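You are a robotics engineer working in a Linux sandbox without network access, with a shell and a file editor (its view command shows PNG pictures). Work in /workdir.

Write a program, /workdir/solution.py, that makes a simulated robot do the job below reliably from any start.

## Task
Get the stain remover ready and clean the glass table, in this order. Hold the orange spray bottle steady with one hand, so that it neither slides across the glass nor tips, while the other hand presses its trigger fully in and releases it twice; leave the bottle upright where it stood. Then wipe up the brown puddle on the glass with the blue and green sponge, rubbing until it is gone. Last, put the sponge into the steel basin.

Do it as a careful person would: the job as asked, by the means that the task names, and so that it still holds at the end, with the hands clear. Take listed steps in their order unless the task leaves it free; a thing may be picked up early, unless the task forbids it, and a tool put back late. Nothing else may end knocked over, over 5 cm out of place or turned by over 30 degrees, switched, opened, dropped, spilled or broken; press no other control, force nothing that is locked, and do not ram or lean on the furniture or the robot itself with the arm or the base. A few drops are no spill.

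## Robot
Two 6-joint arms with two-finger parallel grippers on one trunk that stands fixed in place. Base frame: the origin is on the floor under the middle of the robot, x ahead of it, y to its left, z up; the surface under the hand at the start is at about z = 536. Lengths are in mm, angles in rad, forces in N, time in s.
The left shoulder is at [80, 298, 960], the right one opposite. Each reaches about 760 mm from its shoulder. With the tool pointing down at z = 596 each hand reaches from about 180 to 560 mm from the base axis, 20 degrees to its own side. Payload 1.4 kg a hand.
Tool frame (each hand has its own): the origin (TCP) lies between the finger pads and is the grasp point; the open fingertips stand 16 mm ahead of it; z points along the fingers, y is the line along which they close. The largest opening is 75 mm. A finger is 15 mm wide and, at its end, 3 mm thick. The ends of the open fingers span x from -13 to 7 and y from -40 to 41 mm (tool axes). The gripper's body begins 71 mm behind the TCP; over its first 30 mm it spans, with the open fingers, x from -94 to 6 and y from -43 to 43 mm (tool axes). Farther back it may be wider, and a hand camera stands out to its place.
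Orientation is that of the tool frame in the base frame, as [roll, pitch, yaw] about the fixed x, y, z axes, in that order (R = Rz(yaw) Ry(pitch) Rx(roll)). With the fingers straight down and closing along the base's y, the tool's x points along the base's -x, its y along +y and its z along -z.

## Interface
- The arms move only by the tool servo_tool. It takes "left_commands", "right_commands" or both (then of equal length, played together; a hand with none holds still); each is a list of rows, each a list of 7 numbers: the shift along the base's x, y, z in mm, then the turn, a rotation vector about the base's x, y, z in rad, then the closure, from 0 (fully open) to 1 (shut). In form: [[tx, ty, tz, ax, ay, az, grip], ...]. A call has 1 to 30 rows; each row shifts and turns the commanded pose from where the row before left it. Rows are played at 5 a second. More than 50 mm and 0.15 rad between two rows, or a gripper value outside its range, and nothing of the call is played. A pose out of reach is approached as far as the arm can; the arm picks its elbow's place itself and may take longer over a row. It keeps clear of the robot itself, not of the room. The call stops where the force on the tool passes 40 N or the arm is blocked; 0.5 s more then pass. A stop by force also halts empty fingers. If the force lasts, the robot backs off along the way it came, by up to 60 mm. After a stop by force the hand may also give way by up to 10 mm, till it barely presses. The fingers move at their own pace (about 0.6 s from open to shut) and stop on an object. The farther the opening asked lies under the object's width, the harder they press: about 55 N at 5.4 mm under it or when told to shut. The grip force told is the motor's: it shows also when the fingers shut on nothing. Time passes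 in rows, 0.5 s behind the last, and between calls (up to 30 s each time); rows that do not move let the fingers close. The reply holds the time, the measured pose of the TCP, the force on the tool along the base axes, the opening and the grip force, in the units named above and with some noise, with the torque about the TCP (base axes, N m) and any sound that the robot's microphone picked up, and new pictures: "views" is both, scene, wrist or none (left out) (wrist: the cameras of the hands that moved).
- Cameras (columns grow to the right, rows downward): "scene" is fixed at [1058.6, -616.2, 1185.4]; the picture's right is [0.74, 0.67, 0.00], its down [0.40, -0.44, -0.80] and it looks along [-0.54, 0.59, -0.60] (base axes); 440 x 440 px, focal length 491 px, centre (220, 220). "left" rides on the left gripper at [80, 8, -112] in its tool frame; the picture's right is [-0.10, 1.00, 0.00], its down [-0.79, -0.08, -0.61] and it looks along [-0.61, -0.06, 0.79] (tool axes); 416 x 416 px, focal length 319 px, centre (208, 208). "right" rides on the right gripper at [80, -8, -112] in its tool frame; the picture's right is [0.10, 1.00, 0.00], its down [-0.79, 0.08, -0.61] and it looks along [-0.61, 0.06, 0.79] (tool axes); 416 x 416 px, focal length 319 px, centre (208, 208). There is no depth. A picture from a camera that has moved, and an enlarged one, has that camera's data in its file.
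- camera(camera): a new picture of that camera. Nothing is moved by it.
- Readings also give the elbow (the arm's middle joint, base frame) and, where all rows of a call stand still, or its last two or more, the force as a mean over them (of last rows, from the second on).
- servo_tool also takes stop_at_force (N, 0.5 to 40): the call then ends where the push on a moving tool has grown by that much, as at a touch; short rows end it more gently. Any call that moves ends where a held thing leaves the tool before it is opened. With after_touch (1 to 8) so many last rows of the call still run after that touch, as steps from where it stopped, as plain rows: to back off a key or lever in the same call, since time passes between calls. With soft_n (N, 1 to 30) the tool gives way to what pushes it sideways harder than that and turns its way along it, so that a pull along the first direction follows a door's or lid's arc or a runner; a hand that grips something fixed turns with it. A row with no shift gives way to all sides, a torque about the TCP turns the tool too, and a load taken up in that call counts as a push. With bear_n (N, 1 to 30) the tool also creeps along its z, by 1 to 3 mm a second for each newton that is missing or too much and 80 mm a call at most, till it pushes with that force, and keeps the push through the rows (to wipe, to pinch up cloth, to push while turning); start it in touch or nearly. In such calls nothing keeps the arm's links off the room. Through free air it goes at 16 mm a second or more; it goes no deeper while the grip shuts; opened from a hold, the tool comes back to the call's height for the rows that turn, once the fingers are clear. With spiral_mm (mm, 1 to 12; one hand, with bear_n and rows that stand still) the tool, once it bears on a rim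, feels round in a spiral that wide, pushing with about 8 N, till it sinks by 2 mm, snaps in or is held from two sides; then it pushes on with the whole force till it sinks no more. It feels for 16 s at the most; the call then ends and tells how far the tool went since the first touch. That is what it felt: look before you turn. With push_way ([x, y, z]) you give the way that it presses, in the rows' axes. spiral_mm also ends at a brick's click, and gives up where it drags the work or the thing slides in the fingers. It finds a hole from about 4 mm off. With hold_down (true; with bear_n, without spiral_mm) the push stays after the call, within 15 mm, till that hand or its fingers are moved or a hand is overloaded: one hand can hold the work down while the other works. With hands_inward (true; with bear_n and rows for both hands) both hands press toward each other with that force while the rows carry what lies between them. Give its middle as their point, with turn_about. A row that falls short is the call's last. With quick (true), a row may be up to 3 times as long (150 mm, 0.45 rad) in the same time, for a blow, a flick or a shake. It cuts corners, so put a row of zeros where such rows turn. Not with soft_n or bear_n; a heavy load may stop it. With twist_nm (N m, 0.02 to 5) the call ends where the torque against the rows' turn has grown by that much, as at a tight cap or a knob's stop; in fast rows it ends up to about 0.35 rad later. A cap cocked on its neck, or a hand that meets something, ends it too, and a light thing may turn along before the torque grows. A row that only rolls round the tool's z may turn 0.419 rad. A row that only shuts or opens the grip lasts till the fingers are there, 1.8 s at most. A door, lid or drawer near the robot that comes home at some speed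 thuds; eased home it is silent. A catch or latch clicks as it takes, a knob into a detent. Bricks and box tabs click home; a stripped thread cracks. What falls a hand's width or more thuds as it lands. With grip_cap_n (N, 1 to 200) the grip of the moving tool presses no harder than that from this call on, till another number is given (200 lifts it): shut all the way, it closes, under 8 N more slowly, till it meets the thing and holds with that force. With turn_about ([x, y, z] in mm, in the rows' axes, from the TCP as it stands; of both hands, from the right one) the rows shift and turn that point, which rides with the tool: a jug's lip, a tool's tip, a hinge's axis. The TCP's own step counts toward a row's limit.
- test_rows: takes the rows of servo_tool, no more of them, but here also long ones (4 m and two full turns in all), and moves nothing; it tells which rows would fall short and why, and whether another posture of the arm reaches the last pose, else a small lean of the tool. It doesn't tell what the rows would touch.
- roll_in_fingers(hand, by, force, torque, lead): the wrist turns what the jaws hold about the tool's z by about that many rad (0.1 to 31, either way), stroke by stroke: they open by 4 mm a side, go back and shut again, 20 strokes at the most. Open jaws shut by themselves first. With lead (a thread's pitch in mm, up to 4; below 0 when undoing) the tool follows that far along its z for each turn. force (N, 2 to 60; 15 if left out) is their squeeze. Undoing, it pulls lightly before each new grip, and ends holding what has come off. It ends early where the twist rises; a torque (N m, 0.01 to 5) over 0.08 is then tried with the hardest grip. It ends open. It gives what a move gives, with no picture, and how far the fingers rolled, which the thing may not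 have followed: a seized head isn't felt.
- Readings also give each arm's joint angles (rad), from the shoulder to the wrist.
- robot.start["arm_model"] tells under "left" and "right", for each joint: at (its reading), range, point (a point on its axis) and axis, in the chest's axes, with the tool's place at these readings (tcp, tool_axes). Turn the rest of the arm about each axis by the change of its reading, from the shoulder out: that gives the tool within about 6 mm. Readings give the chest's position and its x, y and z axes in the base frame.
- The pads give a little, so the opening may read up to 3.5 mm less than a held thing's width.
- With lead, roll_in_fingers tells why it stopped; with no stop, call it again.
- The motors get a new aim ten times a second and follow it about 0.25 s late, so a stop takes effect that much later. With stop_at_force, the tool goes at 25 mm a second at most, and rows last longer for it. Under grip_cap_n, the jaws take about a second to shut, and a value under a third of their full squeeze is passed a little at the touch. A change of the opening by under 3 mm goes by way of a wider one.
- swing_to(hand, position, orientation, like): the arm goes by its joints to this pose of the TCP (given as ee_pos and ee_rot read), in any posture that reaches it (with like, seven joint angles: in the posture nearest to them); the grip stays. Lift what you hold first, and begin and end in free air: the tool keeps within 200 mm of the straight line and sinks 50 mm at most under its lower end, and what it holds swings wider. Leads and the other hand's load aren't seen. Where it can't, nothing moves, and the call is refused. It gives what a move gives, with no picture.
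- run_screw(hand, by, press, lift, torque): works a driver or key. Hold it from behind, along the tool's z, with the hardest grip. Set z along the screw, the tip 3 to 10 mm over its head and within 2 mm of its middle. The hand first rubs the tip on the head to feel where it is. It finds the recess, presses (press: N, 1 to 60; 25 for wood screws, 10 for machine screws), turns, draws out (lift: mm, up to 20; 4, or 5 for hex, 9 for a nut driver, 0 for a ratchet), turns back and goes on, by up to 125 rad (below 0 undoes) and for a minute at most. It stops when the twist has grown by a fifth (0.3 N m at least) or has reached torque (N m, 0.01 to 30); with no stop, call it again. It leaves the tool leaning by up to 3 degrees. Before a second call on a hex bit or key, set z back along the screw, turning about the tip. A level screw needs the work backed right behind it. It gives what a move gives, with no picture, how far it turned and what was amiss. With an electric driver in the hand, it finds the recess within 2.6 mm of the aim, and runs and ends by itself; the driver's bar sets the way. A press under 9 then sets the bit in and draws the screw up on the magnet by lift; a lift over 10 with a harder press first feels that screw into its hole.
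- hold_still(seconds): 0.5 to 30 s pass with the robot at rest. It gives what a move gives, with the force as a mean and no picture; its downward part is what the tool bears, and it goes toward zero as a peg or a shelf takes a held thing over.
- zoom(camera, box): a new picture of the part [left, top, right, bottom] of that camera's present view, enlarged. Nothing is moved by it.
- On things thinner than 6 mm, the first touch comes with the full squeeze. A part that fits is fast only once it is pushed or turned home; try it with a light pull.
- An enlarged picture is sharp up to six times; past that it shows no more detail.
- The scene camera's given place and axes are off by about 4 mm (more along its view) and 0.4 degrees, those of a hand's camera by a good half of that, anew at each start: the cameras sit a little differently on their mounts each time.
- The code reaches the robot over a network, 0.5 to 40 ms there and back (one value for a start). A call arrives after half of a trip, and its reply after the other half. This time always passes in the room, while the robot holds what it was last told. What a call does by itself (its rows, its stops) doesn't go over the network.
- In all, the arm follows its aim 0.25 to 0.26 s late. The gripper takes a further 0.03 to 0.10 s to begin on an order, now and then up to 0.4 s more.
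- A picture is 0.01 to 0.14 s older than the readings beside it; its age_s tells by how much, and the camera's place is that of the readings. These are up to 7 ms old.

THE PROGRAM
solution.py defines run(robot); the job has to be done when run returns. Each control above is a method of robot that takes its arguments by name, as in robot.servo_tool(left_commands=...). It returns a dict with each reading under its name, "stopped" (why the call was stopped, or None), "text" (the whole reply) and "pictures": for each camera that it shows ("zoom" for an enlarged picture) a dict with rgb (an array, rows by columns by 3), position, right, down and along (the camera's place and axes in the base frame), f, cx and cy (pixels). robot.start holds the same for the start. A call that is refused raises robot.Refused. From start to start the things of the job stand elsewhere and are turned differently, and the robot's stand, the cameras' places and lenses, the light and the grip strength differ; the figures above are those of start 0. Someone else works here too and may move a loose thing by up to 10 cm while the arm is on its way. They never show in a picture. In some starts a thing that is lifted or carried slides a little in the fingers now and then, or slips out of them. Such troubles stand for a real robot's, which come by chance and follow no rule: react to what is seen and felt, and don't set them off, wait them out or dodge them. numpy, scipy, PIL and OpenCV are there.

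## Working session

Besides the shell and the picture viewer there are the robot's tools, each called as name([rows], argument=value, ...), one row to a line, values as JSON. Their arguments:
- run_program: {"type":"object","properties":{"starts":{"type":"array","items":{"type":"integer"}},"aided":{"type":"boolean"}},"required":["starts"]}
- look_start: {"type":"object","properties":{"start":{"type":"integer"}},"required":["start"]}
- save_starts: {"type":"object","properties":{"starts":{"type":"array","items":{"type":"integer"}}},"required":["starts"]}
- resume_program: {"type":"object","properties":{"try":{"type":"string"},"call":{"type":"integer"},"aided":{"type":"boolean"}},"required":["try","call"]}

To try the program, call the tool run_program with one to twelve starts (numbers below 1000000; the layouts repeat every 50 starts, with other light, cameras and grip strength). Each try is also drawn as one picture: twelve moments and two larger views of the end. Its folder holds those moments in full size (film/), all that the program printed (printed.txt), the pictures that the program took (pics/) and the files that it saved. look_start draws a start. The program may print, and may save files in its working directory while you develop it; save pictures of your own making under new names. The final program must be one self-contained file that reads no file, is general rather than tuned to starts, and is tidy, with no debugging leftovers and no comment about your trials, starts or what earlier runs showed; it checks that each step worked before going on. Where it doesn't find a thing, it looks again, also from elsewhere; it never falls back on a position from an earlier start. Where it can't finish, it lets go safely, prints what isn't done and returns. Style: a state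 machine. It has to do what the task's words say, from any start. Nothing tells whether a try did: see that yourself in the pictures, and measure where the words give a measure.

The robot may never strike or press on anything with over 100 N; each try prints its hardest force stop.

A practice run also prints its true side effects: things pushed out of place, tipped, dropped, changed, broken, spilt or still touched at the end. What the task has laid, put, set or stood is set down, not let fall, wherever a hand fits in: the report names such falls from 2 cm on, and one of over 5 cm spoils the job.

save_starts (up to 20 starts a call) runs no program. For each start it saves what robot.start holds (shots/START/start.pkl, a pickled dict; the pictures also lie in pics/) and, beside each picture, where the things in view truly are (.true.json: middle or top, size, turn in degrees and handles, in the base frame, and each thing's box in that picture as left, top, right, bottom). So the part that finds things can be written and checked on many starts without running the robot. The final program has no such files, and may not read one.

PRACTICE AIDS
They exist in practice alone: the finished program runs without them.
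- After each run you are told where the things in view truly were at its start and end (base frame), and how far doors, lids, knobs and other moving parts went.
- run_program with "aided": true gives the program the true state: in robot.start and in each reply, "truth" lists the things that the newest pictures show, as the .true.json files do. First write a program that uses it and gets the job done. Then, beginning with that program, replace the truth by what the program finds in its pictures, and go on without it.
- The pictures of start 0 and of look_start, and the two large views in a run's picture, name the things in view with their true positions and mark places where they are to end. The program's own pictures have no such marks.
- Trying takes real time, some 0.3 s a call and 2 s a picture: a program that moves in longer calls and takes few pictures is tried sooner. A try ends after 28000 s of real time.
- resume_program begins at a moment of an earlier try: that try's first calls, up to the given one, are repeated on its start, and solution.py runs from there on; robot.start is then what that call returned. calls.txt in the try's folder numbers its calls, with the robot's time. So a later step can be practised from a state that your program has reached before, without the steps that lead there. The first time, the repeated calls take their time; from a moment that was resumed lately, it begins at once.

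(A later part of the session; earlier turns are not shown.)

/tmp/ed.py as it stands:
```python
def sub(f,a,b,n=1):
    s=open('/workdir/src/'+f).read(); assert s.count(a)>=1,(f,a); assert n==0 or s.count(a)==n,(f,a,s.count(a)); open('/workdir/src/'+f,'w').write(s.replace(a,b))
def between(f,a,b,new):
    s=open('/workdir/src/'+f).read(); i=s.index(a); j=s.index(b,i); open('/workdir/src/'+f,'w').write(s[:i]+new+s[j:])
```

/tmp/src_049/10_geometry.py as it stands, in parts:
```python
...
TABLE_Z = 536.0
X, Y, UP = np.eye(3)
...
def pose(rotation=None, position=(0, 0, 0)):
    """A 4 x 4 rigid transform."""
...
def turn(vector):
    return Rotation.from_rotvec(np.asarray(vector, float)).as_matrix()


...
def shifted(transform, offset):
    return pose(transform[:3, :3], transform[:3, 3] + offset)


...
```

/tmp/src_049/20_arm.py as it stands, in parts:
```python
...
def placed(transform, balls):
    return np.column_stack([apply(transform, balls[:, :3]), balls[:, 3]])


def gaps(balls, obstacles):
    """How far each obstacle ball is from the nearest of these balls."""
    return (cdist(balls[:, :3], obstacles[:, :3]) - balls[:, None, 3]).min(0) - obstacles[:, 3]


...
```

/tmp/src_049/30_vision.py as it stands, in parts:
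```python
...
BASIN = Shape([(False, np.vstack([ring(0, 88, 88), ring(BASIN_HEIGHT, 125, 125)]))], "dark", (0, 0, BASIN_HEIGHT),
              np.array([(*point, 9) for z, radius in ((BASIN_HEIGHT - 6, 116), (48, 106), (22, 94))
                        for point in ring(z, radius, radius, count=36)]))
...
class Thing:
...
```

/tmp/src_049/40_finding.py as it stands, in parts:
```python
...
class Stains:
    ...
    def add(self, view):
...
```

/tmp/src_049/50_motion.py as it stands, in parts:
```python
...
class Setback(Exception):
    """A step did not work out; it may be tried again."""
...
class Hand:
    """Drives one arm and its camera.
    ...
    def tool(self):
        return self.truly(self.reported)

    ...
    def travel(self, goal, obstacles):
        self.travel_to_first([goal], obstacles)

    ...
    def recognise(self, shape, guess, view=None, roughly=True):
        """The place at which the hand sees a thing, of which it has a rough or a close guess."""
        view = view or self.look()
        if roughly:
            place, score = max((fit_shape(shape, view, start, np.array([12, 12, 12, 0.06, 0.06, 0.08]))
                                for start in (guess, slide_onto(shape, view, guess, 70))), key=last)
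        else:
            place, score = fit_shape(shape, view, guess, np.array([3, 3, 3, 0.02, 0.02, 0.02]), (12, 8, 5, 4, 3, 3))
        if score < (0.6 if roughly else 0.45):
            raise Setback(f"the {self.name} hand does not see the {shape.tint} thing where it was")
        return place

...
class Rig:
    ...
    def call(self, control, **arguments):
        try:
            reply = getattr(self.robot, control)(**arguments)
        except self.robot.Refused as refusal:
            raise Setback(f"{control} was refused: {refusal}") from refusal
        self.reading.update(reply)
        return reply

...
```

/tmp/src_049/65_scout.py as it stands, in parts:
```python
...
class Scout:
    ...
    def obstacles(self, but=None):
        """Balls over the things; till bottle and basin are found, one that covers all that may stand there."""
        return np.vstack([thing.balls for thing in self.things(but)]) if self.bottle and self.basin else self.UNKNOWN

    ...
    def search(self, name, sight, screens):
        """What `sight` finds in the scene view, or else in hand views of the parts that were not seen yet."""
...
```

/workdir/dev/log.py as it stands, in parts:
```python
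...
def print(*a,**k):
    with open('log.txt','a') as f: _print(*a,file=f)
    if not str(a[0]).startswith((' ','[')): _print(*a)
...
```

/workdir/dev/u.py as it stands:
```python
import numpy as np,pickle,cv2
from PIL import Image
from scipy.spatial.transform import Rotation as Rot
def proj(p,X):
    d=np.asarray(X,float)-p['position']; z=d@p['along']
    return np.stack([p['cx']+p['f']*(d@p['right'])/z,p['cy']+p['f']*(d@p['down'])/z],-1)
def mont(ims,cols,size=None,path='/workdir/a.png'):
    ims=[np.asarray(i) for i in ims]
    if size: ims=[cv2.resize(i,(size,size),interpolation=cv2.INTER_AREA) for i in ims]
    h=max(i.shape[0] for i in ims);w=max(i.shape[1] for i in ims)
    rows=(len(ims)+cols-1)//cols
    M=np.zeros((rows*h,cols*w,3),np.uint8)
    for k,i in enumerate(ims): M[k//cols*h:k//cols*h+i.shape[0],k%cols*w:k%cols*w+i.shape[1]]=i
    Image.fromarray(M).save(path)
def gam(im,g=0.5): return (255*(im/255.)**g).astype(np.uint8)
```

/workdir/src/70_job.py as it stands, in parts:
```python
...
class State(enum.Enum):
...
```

View /workdir/runs/049_start113/film.png

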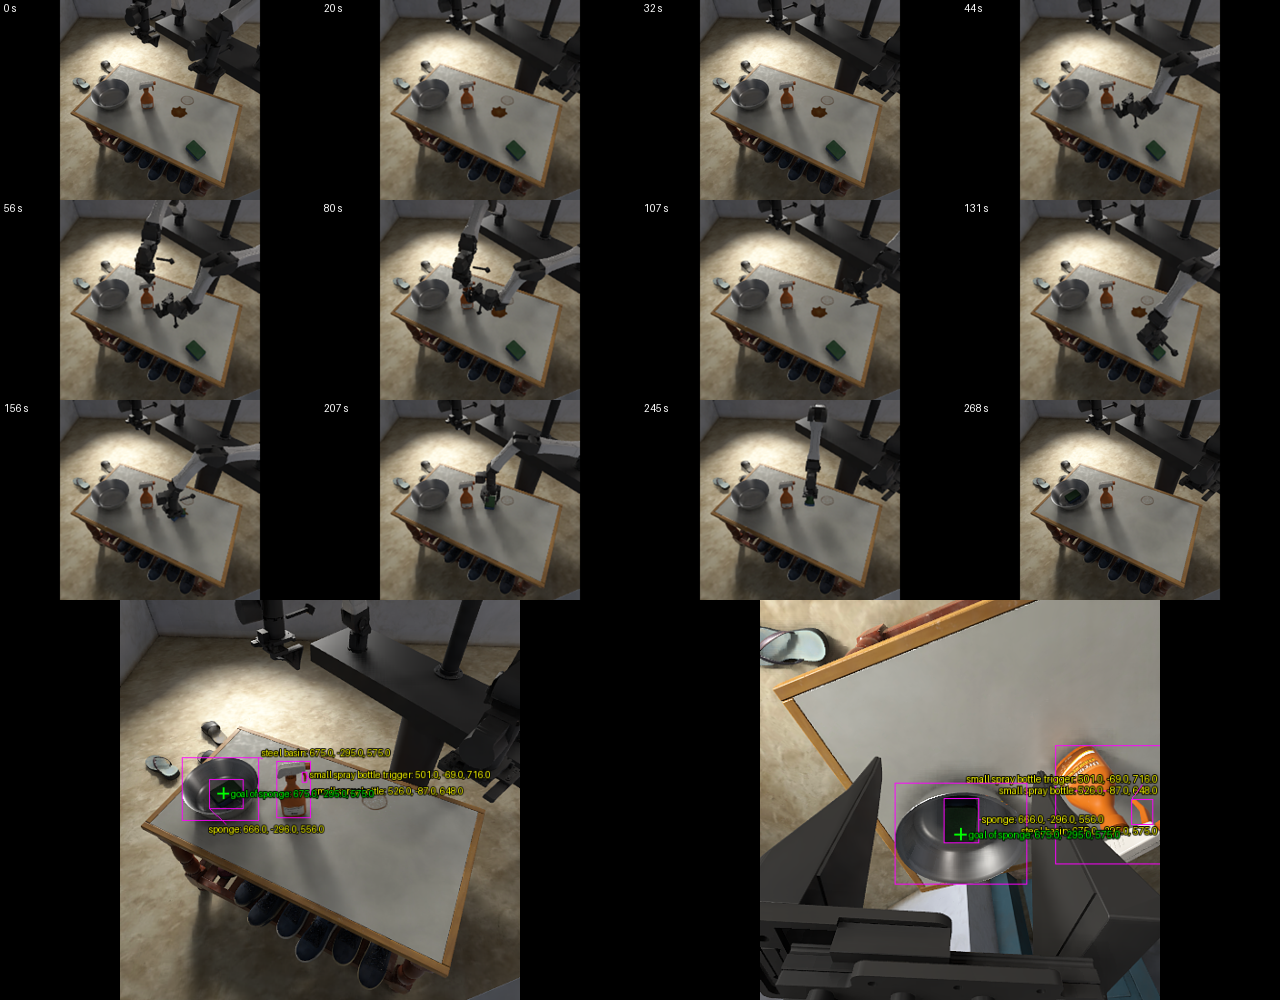

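```bash
cd /workdir; cat dev/showfit.py; cat dev/tsee.py | head -40
```

```text
import sys;sys.path.insert(0,'/workdir/dev')
from lib import *
from u import mont,gam
import pickle
L=pickle.load(open(sys.argv[1]+'/out.pkl','rb'));ims=[]
for name,pic,tool,op,P,q,Tt in L:
    v=View(pic);v.hide_own_hand(tool,op);im=gam(pic['rgb'],.7).copy()
    c,_=cv2.findContours((v.seen<.5).astype(np.uint8),cv2.RETR_LIST,cv2.CHAIN_APPROX_NONE);cv2.drawContours(im,c,-1,(255,255,0),1)
    p,n,t=outline(BOTTLE,v,P)
    for u in v.project(apply(P,p)): cv2.circle(im,(int(u[0]),int(u[1])),1,(0,255,0),-1)
    ims.append(im)
if len(sys.argv)>2: ims=[ims[int(k)] for k in sys.argv[2:]]
mont(ims,4)
from common import *
import sys
def seeview(path):
    d=pickle.load(open(path,'rb'));P=d['place']
    v=View(dict(rgb=d['colour'],position=P[:3,3],right=P[:3,0],down=P[:3,1],along=P[:3,2],f=d['focal'],cx=d['centre'][0],cy=d['centre'][1]));v.seen=d['seen'].astype(np.float32)
    return d,v
if __name__=='__main__':
    ims=[]
    for a in sys.argv[1:]:
        r,n=a.split(':');d,v=seeview(f'/workdir/runs/{r}/see_{int(n):03d}.pkl')
        im=draw(d['colour'],v,BOTTLE if d['tint']=='orange' else SPONGES[0],[d['fit']]);ims.append(im)
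    mont(ims,3)
```

View /workdir/runs/049_start113/pics/016_left.png

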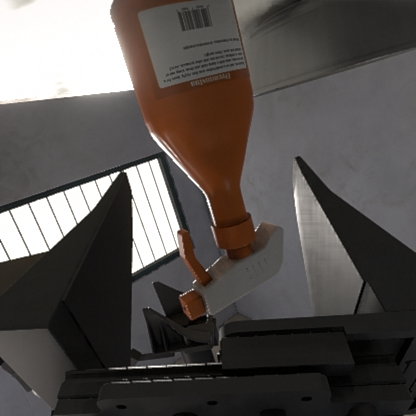

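```bash
cd /workdir; cat dev/common.py; python3 - <<'EOF'
import glob,re,numpy as np
R={}
for f in glob.glob('runs/04[1-9]_*/log.txt'):
    for l in open(f):
        m=re.search(r'\[(\d+)\] see (\w+) (\S+) \[([^\]]*)\] c([\d.]+)',l)
        if m:
            s=[float(x) for x in m[4].split(',')]
            R.setdefault((m[3],len(s)),[]).append((max(s),float(m[5]),f.split('/')[1],m[1]))
for k,v in R.items():
    v.sort();print(k,len(v),np.percentile([x[0] for x in v],[1,5,25,50]).round(2),v[:10])
R={}
for f in glob.glob('runs/04[1-9]_*/log.txt'):
    for l in open(f):
        m=re.search(r'\[(\d+)\] fit (\S+) (\d+) (\w+) \[([^\]]*)\] ([\d.]+)',l)
        if m: R.setdefault((m[2],m[3],m[4]),[]).append(float(m[6]))
for k,v in R.items(): print(k,len(v),np.histogram(v,np.arange(0,1.01,0.05))[0])
EOF
```

```text
from lib import *
from u import *
import pickle,json,time
np.set_printoptions(suppress=True,precision=0,linewidth=200)
class Rb: pass
def fakezoom(p,pt,half):
    v=View(p);c=v.project(pt);r=half*v.focal/v.depth(pt);k=220/r
    M=np.array([[k,0,220-k*(c[0]-.5)-.5],[0,k,220-k*(c[1]-.5)-.5]]);q=dict(p);q['rgb']=cv2.warpAffine(p['rgb'],M,(440,440),flags=cv2.INTER_CUBIC)
    q['f']=p['f']*k;q['cx']=220+k*(p['cx']-c[0]);q['cy']=220+k*(p['cy']-c[1]);return q
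def truth_things(T):
    T={t['name']:t for t in T};o={}
    if 'small spray bottle' in T:
        b=T['small spray bottle'];B=standing(*b['centre'][:2],np.radians(b['yaw']+180));o['bottle']=Thing(BOTTLE,shifted(B,-8.3*B[:3,0]))
    if 'sponge' in T:
        k=np.array(T['sponge']['corners']);e=max((k[1]-k[0],k[2]-k[1]),key=lambda e:np.linalg.norm(e[:2]));o['sponge']=Thing(SPONGES[0],standing(*T['sponge']['centre'][:2],np.arctan2(e[1],e[0])))
    if 'steel basin' in T: o['basin']=Thing(BASIN,standing(*T['steel basin']['centre'][:2],0))
    return o
def load(i):
    s=pickle.load(open(f'/workdir/shots/{i}/start.pkl','rb'));rb=Rb();rb.start=s;rig=Rig(rb)
    T=[]
    for c in('left','right','scene'): T+=json.load(open(f'/workdir/shots/{i}/pics/000_{c}.true.json'))['things']
    return rig,truth_things(T)
def pic(path):
    j=json.load(open(path[:-4]+'.json'));j['rgb']=np.array(Image.open(path).convert('RGB'));return j
def draw(rgb,v,shape,places):
    im=gam(np.asarray(rgb),.75).copy()
    for P,c in zip(places,((0,255,255),(255,0,255),(255,255,0))):
        for u in v.project(apply(P,outline(shape,v,P,3)[0])): cv2.circle(im,tuple(np.floor(u).astype(int).tolist()),0,c,-1)
    return im
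('orange', 2) 406 [0.   0.   0.8  0.86] [(0.0, 0.0, '041_start21', '154'), (0.0, 0.0, '041_start21', '173'), (0.0, 0.0, '041_start21', '178'), (0.0, 0.0, '041_start21', '193'), (0.0, 0.0, '041_start21', '202'), (0.0, 0.0, '041_start21', '212'), (0.0, 0.0, '041_start21', '217'), (0.0, 0.0, '041_start21', '231'), (0.0, 0.0, '041_start21', '236'), (0.0, 0.0, '041_start21', '251')]
('orange', 1) 402 [0.76 0.79 0.84 0.92] [(0.69, 0.78, '046_start25', '29'), (0.75, 0.66, '046_start21', '44'), (0.75, 0.7, '049_start121', '43'), (0.75, 0.7, '049_start121', '46'), (0.76, 0.68, '042_start21', '50'), (0.76, 0.68, '046_start21', '56'), (0.76, 0.71, '049_start121', '50'), (0.76, 0.8, '046_start101', '25'), (0.77, 0.64, '041_start21', '44'), (0.77, 0.79, '045_start101', '27')]
('blue-green', 2) 132 [0.8  0.87 0.93 0.96] [(0.79, 0.8, '049_start114', '78'), (0.8, 0.76, '042_start14', '85'), (0.81, 0.81, '049_start114', '75'), (0.82, 0.78, '042_start14', '88'), (0.85, 0.84, '042_start21', '81'), (0.85, 0.85, '044_start21', '84'), (0.86, 0.85, '041_start21', '82'), (0.87, 0.85, '049_start121', '74'), (0.88, 0.77, '045_start106', '126'), (0.89, 0.77, '045_start106', '129')]
('blue-green', 1) 138 [0.65 0.85 0.93 0.96] [(0.19, 0.33, '041_start21', '132'), (0.59, 0.81, '049_start121', '120'), (0.75, 0.78, '049_start114', '83'), (0.77, 0.75, '042_start14', '95'), (0.79, 0.76, '045_start105', '138'), (0.82, 0.8, '049_start114', '81'), (0.84, 0.78, '042_start14', '90'), (0.85, 0.84, '044_start21', '92'), (0.85, 0.85, '042_start21', '83'), (0.85, 0.85, '044_start21', '86')]
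('orange', '224', 'scene') 307 [  0   0   0   0   8   7   1   0  11   4  11  12   1   0   0   5  37 159
  51   0]
('blue-green', '32', 'scene') 188 [ 0  0  0  1  0  3  7 14  7  7  4  1  0  0  0  5  7  8 34 90]
('blue-green', '62', 'scene') 102 [ 0  0  0  0  0  0  2  4  7 17 20 23 12 12  1  2  0  2  0  0]
('blue-green', '32', 'hand') 3 [0 0 0 0 0 0 0 0 0 0 0 0 0 0 0 0 0 0 3 0]
('blue-green', '62', 'hand') 3 [0 0 0 0 0 0 0 0 0 0 0 1 0 2 0 0 0 0 0 0]
('orange', '224', 'hand') 75 [ 0  0  1 14  5  6  4  8 14  5 10  5  3  0  0  0  0  0  0  0]
```

```bash
cd /workdir; python3 - <<'EOF'
import glob,re,numpy as np
R={}
for f in glob.glob('runs/04[2-9]_*/log.txt'):
    for l in open(f):
        m=re.search(r'\[(\d+)\] see (\w+) (\S+) \[([^\]]*)\] c([\d.]+)',l)
        if m:
            s=[float(x) for x in m[4].split(',')]
            R.setdefault((m[3],len(s)),[]).append((max(s),float(m[5]),f.split('/')[1],m[1]))
for k,v in R.items():
    v.sort();print(k,len(v),np.percentile([x[0] for x in v],[1,5,25,50]).round(2),v[:14])
EOF
grep -n "\[1[12][0-9]\]" runs/049_start121/log.txt
```

```text
('orange', 2) 345 [0.7  0.77 0.83 0.87] [(0.6, 0.55, '049_start113', '15'), (0.69, 0.78, '048_start101', '21'), (0.7, 0.6, '045_start104', '15'), (0.7, 0.6, '045_start104', '48'), (0.7, 0.78, '045_start101', '21'), (0.7, 0.78, '047_start101', '20'), (0.71, 0.66, '049_start113', '31'), (0.72, 0.52, '049_start122', '124'), (0.72, 0.65, '049_start113', '48'), (0.72, 0.71, '045_start110', '15'), (0.72, 0.72, '045_start110', '32'), (0.72, 0.89, '046_start25', '97'), (0.73, 0.73, '045_start107', '15'), (0.73, 0.73, '045_start107', '35')]
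('orange', 1) 393 [0.76 0.79 0.84 0.92] [(0.69, 0.78, '046_start25', '29'), (0.75, 0.66, '046_start21', '44'), (0.75, 0.7, '049_start121', '43'), (0.75, 0.7, '049_start121', '46'), (0.76, 0.68, '042_start21', '50'), (0.76, 0.68, '046_start21', '56'), (0.76, 0.71, '049_start121', '50'), (0.76, 0.8, '046_start101', '25'), (0.77, 0.79, '045_start101', '27'), (0.78, 0.66, '042_start21', '44'), (0.78, 0.66, '042_start9', '26'), (0.78, 0.66, '044_start21', '43'), (0.78, 0.66, '044_start21', '58'), (0.78, 0.67, '047_start21', '41')]
('blue-green', 2) 128 [0.8  0.87 0.93 0.96] [(0.79, 0.8, '049_start114', '78'), (0.8, 0.76, '042_start14', '85'), (0.81, 0.81, '049_start114', '75'), (0.82, 0.78, '042_start14', '88'), (0.85, 0.84, '042_start21', '81'), (0.85, 0.85, '044_start21', '84'), (0.87, 0.85, '049_start121', '74'), (0.88, 0.77, '045_start106', '126'), (0.89, 0.77, '045_start106', '129'), (0.89, 0.79, '042_start14', '127'), (0.9, 0.81, '042_start14', '130'), (0.9, 0.81, '049_start117', '132'), (0.9, 0.81, '049_start117', '135'), (0.9, 0.87, '044_start21', '81')]
('blue-green', 1) 134 [0.76 0.85 0.94 0.96] [(0.59, 0.81, '049_start121', '120'), (0.75, 0.78, '049_start114', '83'), (0.77, 0.75, '042_start14', '95'), (0.79, 0.76, '045_start105', '138'), (0.82, 0.8, '049_start114', '81'), (0.84, 0.78, '042_start14', '90'), (0.85, 0.84, '044_start21', '92'), (0.85, 0.85, '042_start21', '83'), (0.85, 0.85, '044_start21', '86'), (0.86, 0.84, '044_start21', '97'), (0.86, 0.86, '049_start121', '76'), (0.87, 0.78, '049_start117', '142'), (0.87, 0.85, '042_start21', '88'), (0.89, 0.78, '045_start106', '131')]
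64:     [112] see right blue-green [0.96, 0.96] c0.92 d[ 1.6 -1.3 -6.7] r[-0.  -0.1  0. ] rel[33.  -2.  73.8] sh[1.1 6.1 2.7] tw[ 2.2 -8.6 -0.3]
65:     [116] see right blue-green [0.96] c0.93 d[-0.3  1.  -0.7] r[ 0.1 -0.   0.1] rel[21.6 -0.3 53.9] sh[1.1 6.1 2.7] tw[ 2.2 -8.6 -0.3]
66:     [120] see right blue-green [0.59] c0.81 d[ 1.3  1.1 -0.9] r[-0.4  0.5  0.2] rel[ 8.   0.7 22.6] sh[1.1 6.1 2.7] tw[ 2.2 -8.6 -0.3]
69:[123] t=201 stow
70:     [127] fit orange 224 scene [ 408.4 -123.3] 0.87
71:     [127] rim [ 680. -216.] 0.84
72:     [128] rim [ 680. -214.] 0.80
```

```bash
cd /workdir; PYTHONPATH=/tmp python3 - <<'EOF'
from ed import sub
sub('50_motion.py','(0.6 if roughly else 0.45)','(0.55 if roughly else 0.45)')
EOF
cat > dev/fault.py <<'EOF'


# ---- DEV FAULTS
_FAULTS=FAULTS_HERE
_done=set()
def _rng(job): return np.random.default_rng(int(abs(job.rig.robot.start['left_ee_pos'][0]*1000+job.rig.robot.start['right_ee_pos'][1]*77)))
def _once(n):
    if n in _FAULTS and n not in _done: _done.add(n);return True
def _moved(job,thing,lo=45,hi=100):
    r=_rng(job)
    for _ in range(100):
        a=r.uniform(0,6.28);d=r.uniform(lo,hi)*np.array([np.cos(a),np.sin(a),0])
        P=shifted(thing.place@pose(turn(r.uniform(-.3,.3)*UP)),d)
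        if 350<P[0,3]<640 and gaps(placed(P,thing.shape.balls),job.scout.obstacles(but=thing)).min()>25: break
    print('FAULT belief shifted by',d);return P,d
def _after(name,fault,act):
    f=getattr(Job,name)
    def g(self,*a,**k):
        r=f(self,*a,**k)
        if fault in _FAULTS and fault not in _done and act(self,r,*a) is not False: _done.add(fault)
        return r
    setattr(Job,name,g)
def _b(job,r): job.scout.bottle.place=_moved(job,job.scout.bottle)[0]
_after('survey','bottle',_b)
def _s(job,r): job.scout.sponge.place=_moved(job,job.scout.sponge)[0]
_after('find_puddle','sponge',_s)
def _bl(job,r):
    if r is not State.HOLD: return False
    P,d=_moved(job,job.scout.bottle,25,70)
    for h in job.rig.hands:
        with contextlib.suppress(Setback): h.travel(shifted(h.tool,d),job.scout.obstacles())
    job.scout.bottle.place=P
_after('aim','bottle_late',_bl)
def _sl(job,r,hand,thing,*a):
    if thing is not job.scout.sponge or not r: return False
    P,d=_moved(job,thing,25,90)
    with contextlib.suppress(Setback): hand.travel(shifted(hand.tool,d),job.scout.obstacles())
    thing.place=P
_after('come_near','sponge_late',_sl)
def _ba(job,r):
    if r is not State.STOW: return False
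    job.scout.basin=Thing(BASIN,_moved(job,job.scout.basin,40,90)[0])
_after('pick','basin',_ba)
def _drop(hand):
    print('FAULT drop at',hand.tool[:3,3]);c=hand.closure;n=hand.name+'_commands'
    hand.rig.call('servo_tool',**{n:[[0]*6+[0]]*4})
    if hand.tool[2,3]<TABLE_Z+50:
        hand.rig.call('servo_tool',**{n:[[0,0,20,0,0,0,0]]*3});hand.command=hand.reported
    hand.rig.call('servo_tool',**{n:[[0]*6+[c]]*4})
    raise Setback('the held thing left the tool (faked)')
_fo2=Hand.follow
_state=[None]
def _st(name):
    f=getattr(Job,name)
    def g(self): _state[0]=name;return f(self)
    setattr(Job,name,g)
for _n in('wipe','hand_over','stow','pick','survey'): _st(_n)
def follow(self,path,closures=None,touching=False,**k):
    if self.load and len(path)>7:
        if _once(f"drop_{_state[0]}{'_rub' if touching else ''}"):
            _fo2(self,path[:len(path)//2],None,touching,**k);_drop(self)
        if _once(f"stop_{_state[0]}{'_rub' if touching else ''}"):
            _fo2(self,path[:len(path)//2],None,touching,**k);raise Setback('stopped (faked)')
    return _fo2(self,path,closures,touching,**k)
Hand.follow=follow
EOF
cat > faults.sh <<'EOF'
#!/bin/bash
cd /workdir; sed "s/FAULTS_HERE/$1/" dev/fault.py > /tmp/fault.py; ./build.sh src/[0-9]* dev/log.py /tmp/fault.py
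EOF
chmod +x faults.sh; ./faults.sh "['bottle','sponge','basin','drop_wipe']"
```

```text
(no output)
```

run_program(starts=[50,51,52,53,54,55], aided=true)

```text
start 50: the program ran to its end; ended at 344 s after 225 calls; force stops 0; side effects: none; picture: runs/050_start50/film.png
truly, at the start (base frame, mm): small spray bottle middle [575.0, 165.0, 648.0], turned -177.0 degrees; small spray bottle trigger middle [605.0, 167.0, 716.0], turned to -0.0 degrees (shut 0.0, open 20.0); sponge middle [509.0, 298.0, 552.0]; steel basin middle [723.0, -215.0, 575.0], turned 119.0 degrees
truly, at the end (base frame, mm): small spray bottle middle [574.0, 171.0, 648.0], turned -177.0 degrees; small spray bottle trigger middle [605.0, 172.0, 716.0], turned to -0.0 degrees (shut 0.0, open 20.0); sponge middle [707.0, -204.0, 556.0]; steel basin middle [723.0, -215.0, 575.0], turned 119.0 degrees
truly, parts that move: small spray bottle trigger turns from 0 (shut) to 20 (open) degrees: -0 at the start, -0 to 20 on the way, -0 at the end
FAULT belief shifted by [-47.8 -81.6   0. ]
FAULT belief shifted by [-47.8 -81.6   0. ]
FAULT drop at [360.8 249.4 596.2]
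Setback while wiping: the held thing left the tool (faked)
FAULT belief shifted by [-88.3  -5.5   0. ]
The job is done.

start 51: the program ran to its end; ended at 376 s after 210 calls; force stops 0; side effects: none; picture: runs/050_start51/film.png
truly, at the start (base frame, mm): small spray bottle middle [434.0, -18.0, 648.0], turned 135.0 degrees; small spray bottle trigger middle [456.0, -40.0, 716.0], turned to -0.0 degrees (shut 0.0, open 20.0); sponge middle [524.0, 149.0, 552.0]; steel basin middle [487.0, -317.0, 575.0], turned -162.0 degrees
truly, at the end (base frame, mm): small spray bottle middle [429.0, -17.0, 648.0], turned 136.0 degrees; small spray bottle trigger middle [451.0, -38.0, 716.0], turned to -0.0 degrees (shut 0.0, open 20.0); sponge middle [483.0, -312.0, 556.0]; steel basin middle [487.0, -317.0, 575.0], turned -162.0 degrees
truly, parts that move: small spray bottle trigger turns from 0 (shut) to 20 (open) degrees: -0 at the start, -0 to 20 on the way, -0 at the end
FAULT belief shifted by [-41.5  56.7   0. ]
FAULT belief shifted by [-41.5  56.7   0. ]
FAULT drop at [477.2 143.1 599.6]
Setback while wiping: the held thing left the tool (faked)
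FAULT belief shifted by [-37.2  50.8   0. ]
The job is done.

start 52: the program ran to its end; ended at 311 s after 216 calls; force stops 0; side effects: none; picture: runs/050_start52/film.png
truly, at the start (base frame, mm): small spray bottle middle [602.0, 59.0, 648.0], turned 176.0 degrees; small spray bottle trigger middle [633.0, 57.0, 716.0], turned to -0.0 degrees (shut 0.0, open 20.0); sponge middle [578.0, 272.0, 552.0]; steel basin middle [570.0, -215.0, 575.0], turned 32.0 degrees
truly, at the end (base frame, mm): small spray bottle middle [608.0, 64.0, 648.0], turned 176.0 degrees; small spray bottle trigger middle [639.0, 62.0, 716.0], turned to -0.0 degrees (shut 0.0, open 20.0); sponge middle [569.0, -215.0, 556.0]; steel basin middle [570.0, -215.0, 575.0], turned 32.0 degrees
truly, parts that move: small spray bottle trigger turns from 0 (shut) to 20 (open) degrees: -0 at the start, -0 to 20 on the way, -0 at the end
FAULT belief shifted by [42.6 57.5  0. ]
Setback while bringing both hands to the bottle: the hands do not both reach the bottle
FAULT belief shifted by [42.6 57.5  0. ]
FAULT drop at [444.6 141.4 587.9]
Setback while wiping: the held thing left the tool (faked)
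FAULT belief shifted by [38.2 51.5  0. ]
The job is done.

start 53: the program ran to its end; ended at 328 s after 211 calls; force stops 0; side effects: none; picture: runs/050_start53/film.png
truly, at the start (base frame, mm): small spray bottle middle [479.0, -30.0, 648.0], turned 169.0 degrees; small spray bottle trigger middle [509.0, -36.0, 716.0], turned to -0.0 degrees (shut 0.0, open 20.0); sponge middle [553.0, 191.0, 552.0]; steel basin middle [530.0, -336.0, 575.0], turned -67.0 degrees
truly, at the end (base frame, mm): small spray bottle middle [481.0, -32.0, 648.0], turned 170.0 degrees; small spray bottle trigger middle [511.0, -37.0, 716.0], turned to -0.0 degrees (shut 0.0, open 20.0); sponge middle [526.0, -312.0, 556.0]; steel basin middle [530.0, -336.0, 575.0], turned -67.0 degrees
truly, parts that move: small spray bottle trigger turns from 0 (shut) to 20 (open) degrees: -0 at the start, -0 to 20 on the way, -0 at the end
FAULT belief shifted by [29.7 72.7  0. ]
FAULT belief shifted by [29.7 72.7  0. ]
FAULT drop at [491.5 163.2 597.5]
Setback while wiping: the held thing left the tool (faked)
FAULT belief shifted by [26.6 65.2  0. ]
The job is done.

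start 54: the program ran to its end; ended at 399 s after 233 calls; force stops 0; side effects: none; picture: runs/050_start54/film.png
truly, at the start (base frame, mm): small spray bottle middle [534.0, -51.0, 648.0], turned 15.0 degrees; small spray bottle trigger middle [505.0, -59.0, 716.0], turned to -0.0 degrees (shut 0.0, open 20.0); sponge middle [492.0, 289.0, 552.0]; steel basin middle [508.0, -353.0, 575.0], turned -135.0 degrees
truly, at the end (base frame, mm): small spray bottle middle [533.0, -51.0, 648.0], turned 15.0 degrees; small spray bottle trigger middle [503.0, -59.0, 716.0], turned to -0.0 degrees (shut 0.0, open 20.0); sponge middle [519.0, -350.0, 556.0]; steel basin middle [508.0, -353.0, 575.0], turned -135.0 degrees
truly, parts that move: small spray bottle trigger turns from 0 (shut) to 20 (open) degrees: -0 at the start, -0 to 20 on the way, -0 at the end
FAULT belief shifted by [-52.2 -47.2   0. ]
FAULT belief shifted by [-52.2 -47.2   0. ]
FAULT drop at [401.2 146.3 595.7]
Setback while wiping: the held thing left the tool (faked)
Setback while picking up the sponge: the right hand does not see the blue-green thing where it was
FAULT belief shifted by [-46.8 -42.3   0. ]
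The job is done.

start 55: the program ran to its end; ended at 338 s after 210 calls; force stops 0; side effects: none; picture: runs/050_start55/film.png
truly, at the start (base frame, mm): small spray bottle middle [508.0, -33.0, 648.0], turned -51.0 degrees; small spray bottle trigger middle [489.0, -9.0, 716.0], turned to -0.0 degrees (shut 0.0, open 20.0); sponge middle [537.0, 186.0, 552.0]; steel basin middle [678.0, -243.0, 575.0], turned 69.0 degrees
truly, at the end (base frame, mm): small spray bottle middle [514.0, -32.0, 648.0], turned -51.0 degrees; small spray bottle trigger middle [495.0, -8.0, 716.0], turned to -0.0 degrees (shut 0.0, open 20.0); sponge middle [660.0, -225.0, 556.0]; steel basin middle [678.0, -243.0, 575.0], turned 69.0 degrees
truly, parts that move: small spray bottle trigger turns from 0 (shut) to 20 (open) degrees: -0 at the start, -0 to 20 on the way, -0 at the end
FAULT belief shifted by [-30.1 -35.2   0. ]
FAULT belief shifted by [ 49.7 -49.4   0. ]
FAULT drop at [496.6 206.4 598.7]
Setback while wiping: the held thing left the tool (faked)
FAULT belief shifted by [-87.3  -7.6   0. ]
The job is done.
```

```bash
cd /workdir; for s in 50 51 52 55; do echo == $s; grep -E "^\[[0-9]+\] t=|B\[|trigger|miss|home" runs/050_start$s/log.txt | awk '/find_puddle/{exit} {print}' | cut -c1-220; done; cat dev/pumplog.py; cat dev/pumpsum.py
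```

```text
== 50
[0] t=0 survey
    bottle [575.2 164.9] err[8.4 0.3] -1d basin [ 728. -208.] err[5. 7.] 0d sponge [519.9 297.1] err[10.9 -0.9] 0d B[575.0, 165.0, 648.0] -177.0 0
[10] t=4 aim
[14] t=27 aim
[26] t=48 take_hold
     home right [-18.9   0.  208.1] z [0.98, 0.0, -0.17]  room0.27 gap30
     miss [ 0.7  0.4 -0.6] [-0.3 -0.8 -0.1]
    bottle [575.1 164.9] err[8.4 0.4] -1d basin [ 728. -208.] err[5. 7.] 0d sponge [519.9 297.1] err[10.9 -0.9] 0d B[575.0, 165.0, 648.0] -177.0 0 holder right 23.8 55.1
[35] t=62 reach_trigger
     home left [ 14.2   5.4 158.6] z [0.11, -0.91, -0.41] (+1, 24, -7, -0) m 6.2 room0.24 gap25
     miss [-0.5  0.9  0.4] [-0.6 -0.4 -0.1]
    B[575.0, 165.0, 648.0] -177.0 0
[56] t=77 pump
     trigger 47.7 41.5 62.4 49.8 20.0 [576.0, 165.0, 649.0]
     trigger 75.0 0.0 62.4 49.8 -0.0 [574.0, 167.0, 649.0]
    B[574.0, 167.0, 649.0] -177.0 0
[62] t=83 pump
     trigger 48.1 43.4 62.4 49.8 20.0 [575.0, 168.0, 649.0]
     trigger 74.7 0.0 62.4 49.8 -0.0 [573.0, 170.0, 649.0]
    B[573.0, 170.0, 649.0] -177.0 1
[67] t=90 release
    bottle [575.1 164.9] err[ 9.4 -5.6] -1d basin [ 728. -208.] err[5. 7.] 0d sponge [519.9 297.1] err[10.9 -0.9] 0d B[574.0, 171.0, 648.0] -177.0 0
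== 51
[0] t=0 survey
    bottle [427.1  -4.6] err[-1.1  7.5] 0d basin [ 486. -306.] err[-1. 11.] 0d sponge [523.6 156.5] err[-0.4  7.5] -1d B[434.0, -18.0, 648.0] 135.0 0
[10] t=4 aim
[15] t=36 aim
[28] t=70 take_hold
     home right [  6.7   0.  214.3] z [-0.34, -0.0, -0.94]  room0.26 gap35
     miss [0.  0.1 1.9] [0.3 0.5 0.7]
    bottle [427.1  -4.5] err[-2.   6.6] -0d basin [ 486. -306.] err[-1. 11.] 0d sponge [523.6 156.5] err[-0.4  7.5] -1d B[435.0, -17.0, 649.0] 135.0 1 holder right 23.9 50.5
[40] t=86 reach_trigger
     home left [ 14.6   0.1 157.4] z [0.22, 0.89, -0.41] (+1, 24,-14, -0) m 4.9 room0.31 gap19
     miss [ 0.8 -0.7  0.1] [0.4 0.5 0.1]
    B[435.0, -17.0, 649.0] 135.0 1
[52] t=94 pump
     trigger 47.1 44.0 61.1 49.8 20.0 [436.0, -17.0, 649.0]
     trigger 74.6 0.1 61.1 49.8 -0.0 [432.0, -16.0, 649.0]
    B[432.0, -16.0, 649.0] 136.0 1
[58] t=100 pump
     trigger 46.0 42.5 61.1 49.8 20.0 [433.0, -16.0, 649.0]
     trigger 75.1 0.1 61.1 49.8 -0.0 [431.0, -16.0, 649.0]
    B[431.0, -16.0, 649.0] 136.0 1
[63] t=107 release
    bottle [427.1  -4.5] err[4.1 6.7] -1d basin [ 486. -306.] err[-1. 11.] 0d sponge [523.6 156.5] err[-0.4  7.5] -1d B[429.0, -17.0, 648.0] 136.0 0
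== 52
[0] t=0 survey
    bottle [581.9  66.2] err[-11.8   6.6] 0d basin [ 558. -218.] err[-12.  -3.] 0d sponge [567.  278.6] err[-11.    6.6] 0d B[602.0, 59.0, 648.0] 176.0 0
[11] t=4 aim
[15] t=4 survey
    bottle [581.8  66.2] err[-11.9   6.6] 1d basin [ 558. -218.] err[-12.  -3.] 0d sponge [567.  278.6] err[-11.    6.6] 0d B[602.0, 59.0, 648.0] 176.0 0
[22] t=4 aim
[32] t=39 take_hold
     home right [-10.3   0.  210.8] z [0.87, 0.0, -0.5]  room0.48 gap44
     miss [-1.2  0.4 -1.5] [0.5 0.  0.1]
    bottle [581.8  66.2] err[-11.9   7.6] 1d basin [ 558. -218.] err[-12.  -3.] 0d sponge [567.  278.6] err[-11.    6.6] 0d B[602.0, 58.0, 648.0] 176.0 0 holder right 23.7 48.6
[45] t=56 reach_trigger
     home left [ 13.3   4.9 169.3] z [0.22, -0.89, -0.41] (+1, 24,-14, 20) m 6.2 room0.14 gap16
     miss [ 0.4  0.2 -0.5] [-0.2  0.3  0.1]
    B[602.0, 58.0, 648.0] 176.0 0
[57] t=64 pump
     trigger 55.8 37.4 66.3 55.7 20.0 [604.0, 59.0, 649.0]
     trigger 74.8 0.0 66.3 55.7 -0.0 [604.0, 60.0, 649.0]
    B[604.0, 60.0, 649.0] 176.0 1
[63] t=71 pump
     trigger 56.0 36.3 66.3 55.7 20.0 [604.0, 61.0, 650.0]
     trigger 74.8 0.1 66.3 55.7 -0.0 [605.0, 62.0, 650.0]
    B[605.0, 62.0, 650.0] 176.0 2
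[68] t=77 release
    bottle [581.8  66.2] err[-17.9   1.6] 1d basin [ 558. -218.] err[-12.  -3.] 0d sponge [567.  278.6] err[-11.    6.6] 0d B[608.0, 64.0, 648.0] 176.0 0
== 55
[0] t=0 survey
    bottle [519.6 -31.1] err[6.4 8.4] 0d basin [ 682. -230.] err[ 4. 13.] 0d sponge [543.3 191.8] err[6.3 5.8] -0d B[508.0, -33.0, 648.0] -51.0 0
[10] t=4 aim
[14] t=30 aim
[26] t=60 take_hold
     home right [  7.5   0.  214. ] z [-0.5, -0.0, -0.87]  room0.25 gap59
     miss [-0.4 -0.7 -1.7] [0.3 0.3 0. ]
    bottle [519.7 -30.9] err[6.5 8.6] -1d basin [ 682. -230.] err[ 4. 13.] 0d sponge [543.3 191.8] err[6.3 5.8] -0d B[508.0, -33.0, 648.0] -51.0 0 holder right 24.1 50.4
[37] t=78 reach_trigger
     home left [ 11.4   0.1 147.4] z [-0.36, -0.93, -0.07] (-1,  4, 21,-10) m 7.5 room0.21 gap21
     miss [ 1.2 -0.9 -1.3] [ 0.2  0.7 -0.5]
    B[508.0, -33.0, 648.0] -51.0 0
[54] t=92 pump
     trigger 46.8 40.0 61.1 49.3 20.0 [508.0, -32.0, 648.0]
     trigger 74.4 0.0 61.1 49.3 -0.0 [511.0, -33.0, 648.0]
    B[511.0, -33.0, 648.0] -51.0 0
[60] t=98 pump
     trigger 45.5 44.7 61.1 49.3 20.0 [510.0, -32.0, 648.0]
     trigger 75.3 0.0 61.1 49.3 -0.0 [514.0, -33.0, 649.0]
    B[514.0, -33.0, 649.0] -51.0 1
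[65] t=104 release
    bottle [519.7 -30.9] err[0.5 7.6] -1d basin [ 682. -230.] err[ 4. 13.] 0d sponge [543.3 191.8] err[6.3 5.8] -0d B[514.0, -32.0, 648.0] -51.0 0

_B0=[]
def _st(self):
    for c in ('scene',self.presser.name):
        self.rig.call('camera',camera=c)
    b=_T['small spray bottle'];t=_T['small spray bottle trigger']
    return np.array([self.holder.reported[:3,3],self.presser.reported[:3,3],b['centre'],t['centre']]),b
def work_trigger(self,widths,spans):
    R=self.scout.bottle.place[:3,:3];a,_=_st(self);o=self.presser.opening;q0=self.holder.q;p0=self.presser.q
    _wt(self,widths,spans)
    b,B=_st(self);d=(b-a)@R;p=self.pinch
    want=(self.bottle_seen@shifted(p.tool,(spans[-1]-p.released)/2*p.across)-self.presser.tool)[:3,3]@-R
    if not _B0: _B0.append(a[2])
    F=lambda h:np.array(self.rig.reading[h.name+'_contact_force'])@R
    print(f" PUMP {'in ' if widths[-1]<40 else 'out'} off{want} holder{d[0]} bottle{((b[2]-_B0[0])@R)[:2]} tilt{B['tilt']} trig{_T['small spray bottle trigger'].get('now')} open{self.presser.opening} ({p.released:.0f},{p.pressed:.0f}) Fp{F(self.presser)}")
Job.work_trigger=work_trigger
def find_puddle(self):
    print(' find_puddle');return State.DONE
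Job.find_puddle=find_puddle
import glob,re,sys,numpy as np
M=[]
for f in sorted(glob.glob(f'/workdir/runs/{sys.argv[1]}*/log.txt')):
    t=open(f).read();P=re.findall(r'PUMP (\w+) +off\[([^\]]*)\] holder\[([^\]]*)\] bottle\[([^\]]*)\] tilt(\S+) trig(\S+)',t)
    if not P: print(f,'none');continue
    B=np.array([p[3].split() for p in P],float);M.append(np.linalg.norm(B,axis=1).max())
    print(f.split('/')[3][9:].ljust(4),'bottle',' '.join('%4.1f,%4.1f'%tuple(b) for b in B),'| off',' '.join('%4.1f,%4.1f,%4.1f'%tuple(map(float,p[1].split())) for p in P),'tilt',max(p[4] for p in P),'trig',min(float(p[5]) for p in P if p[0]=='in'),t.count('Setback') or '')
print('max excursion mean %.1f max %.1f'%(np.mean(M),max(M)))
```

```bash
cd /workdir; grep -n -B14 -A6 "does not see" runs/050_start54/log.txt | cut -c1-230
```

```text
94-[160] t=245 hand_over
95-     held sponge: believed [373.5 -34.3 596.3] true [385.0, -20.0, 592.0]
96-     set down at [375. -35. 552.] tip 0 gap 116
97-     [172] fit blue-green 32 scene [383.2 -28.4] 0.95
98-     [172] fit blue-green 62 scene [397.1 -31. ] 0.82
99-    bottle [536.7 -56.4] err[-4.3 -7.5] 0d basin [ 508. -356.] err[ 0. -3.] 0d sponge [383.2 -28.4] err[-2.8 -9.4] 0d
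100-[172] t=290 inspect
101-     lookout for 2206 points
102-     [176] see left orange [0.84, 0.84] c0.76 d[-1.2 -6.6  3.2] r[-0.5 -0.4  0.3] rel[ 168.  -193.8  300.6] sh[-1.6 -5.2 -0.3] tw[ 2.6  1.2 -5.3]
103-    stains 0 
104-[178] t=299 pick
105-     [182] fit blue-green 32 scene [383.  -28.3] 0.93
106-     [183] see right blue-green [0.53, 0.53] c0.31 d[-0.   3.2  2. ] r[ 0.2  0.  -1. ] rel[-19.9  -1.5 111.6] sh[-4.7 -4.8 -1.6] tw[ 1.7 -1.9 -3.2]
107-    left 74.5 0.0 shift[ 1.5  1.1 -0.6] twist[ 3.   1.6 -5.5]
108:Setback while picking up the sponge: the right hand does not see the blue-green thing where it was
109-     [185] fit orange 224 scene [536.6 -56.3] 0.92
110-     [185] rim [ 508. -358.] 0.66
111-     [186] rim [ 508. -356.] 0.58
112-[188] t=333 survey
113-     [190] fit orange 224 scene [536.8 -56.4] 0.92
114-     [191] rim [ 508. -358.] 0.66
```

```bash
cd /workdir; sed -n 114,140p runs/050_start54/log.txt | cut -c1-200; cd dev; cat ../src/[0-9]* > lib.py; cat u.py; python3 tsee.py 050_start54:183 050_start54:$(ls ../runs/050_start54/see_* | sed 's/.*see_//;s/.pkl//' | awk '$1>190' | head -1) 049_start121:120; ls -t /tmp/*.png ../*.png *.png 2>/dev/null | head -2
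```

```text
     [191] rim [ 508. -358.] 0.66
     [192] rim [ 508. -356.] 0.59
     [194] fit blue-green 32 scene [383.2 -28.4] 0.95
     [194] fit blue-green 62 scene [397.1 -30.9] 0.83
    bottle [536.8 -56.4] err[-4.2 -7.5] 0d basin [ 508. -356.] err[ 0. -3.] 0d sponge [383.2 -28.4] err[-2.8 -9.4] 0d B[533.0, -51.0, 648.0] 15.0 0
[194] t=333 pick
     [198] fit blue-green 32 scene [383.3 -28.4] 0.95
     [199] see right blue-green [0.59, 0.58] c0.38 d[ 1.5  5.5 -2.7] r[-0.1  0.2 -1.3] rel[-70.4  -1.8 130.1] sh[-4.7 -4.8 -1.6] tw[ 1.7 -1.9 -3.2]
     home right [-5.5  0.  22.4] z [0.34, 0.0, -0.94]  room0.70 gap292
     [202] see right blue-green [0.62, 0.62] c0.41 d[-0.8 -0.9  0.9] r[-0.4 -0.7 -0. ] rel[-22.8  -3.   69.2] sh[ -5.  -10.6   1.1] tw[ 1.8 -2.1 -1.9]
     [204] see right blue-green [0.63] c0.42 d[-0.2  0.1  0.1] r[-0.2 -0.1  0. ] rel[-17.7  -0.3  55.1] sh[ -5.  -10.6   1.1] tw[ 1.8 -2.1 -1.9]
     [207] see right blue-green [0.67] c0.45 d[-0.4 -1.   0.3] r[-0.1 -0.1 -0. ] rel[-4.6 -0.6 22.7] sh[ -5.  -10.6   1.1] tw[ 1.8 -2.1 -1.9]
     miss [-0.9 -0.6  0.1] [0.2 0.  0.3]
    right 38.4 7.3 shift[ -5.  -10.6  -0.2] twist[ 2.6 -1.1 -1.9]
FAULT belief shifted by [-46.8 -42.3   0. ]
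[210] t=368 stow
     [215] fit orange 224 scene [536.7 -56.2] 0.92
     [215] rim [ 508. -358.] 0.66
     [216] rim [ 508. -358.] 0.60
    bottle [536.7 -56.2] err[-4.3 -7.4] 0d basin [ 508. -358.] err[ 0. -5.] 0d
[216] t=379 stow
     [220] fit orange 224 scene [536.8 -56.2] 0.92
     [220] rim [ 510. -360.] 0.65
     [221] rim [ 512. -360.] 0.55
     held sponge: believed [ 508.8 -359.9  669.9] true [514.0, -351.0, 669.0]
     set down at [ 509.4 -358.2  558.9] tip 5 gap 31
    bottle [536.8 -56.2] err[-4.3 -7.4] 0d basin [ 512. -360.] err[ 4. -7.] 0d sponge [ 508. -358.] err[-11.  -8.] 1d
import numpy as np,pickle,cv2
from PIL import Image
from scipy.spatial.transform import Rotation as Rot
def proj(p,X):
    d=np.asarray(X,float)-p['position']; z=d@p['along']
    return np.stack([p['cx']+p['f']*(d@p['right'])/z,p['cy']+p['f']*(d@p['down'])/z],-1)
def mont(ims,cols,size=None,path='/workdir/a.png'):
    ims=[np.asarray(i) for i in ims]
    if size: ims=[cv2.resize(i,(size,size),interpolation=cv2.INTER_AREA) for i in ims]
    h=max(i.shape[0] for i in ims);w=max(i.shape[1] for i in ims)
    rows=(len(ims)+cols-1)//cols
    M=np.zeros((rows*h,cols*w,3),np.uint8)
    for k,i in enumerate(ims): M[k//cols*h:k//cols*h+i.shape[0],k%cols*w:k%cols*w+i.shape[1]]=i
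    Image.fromarray(M).save(path)
def gam(im,g=0.5): return (255*(im/255.)**g).astype(np.uint8)
../a.png
/tmp/ov.png
```

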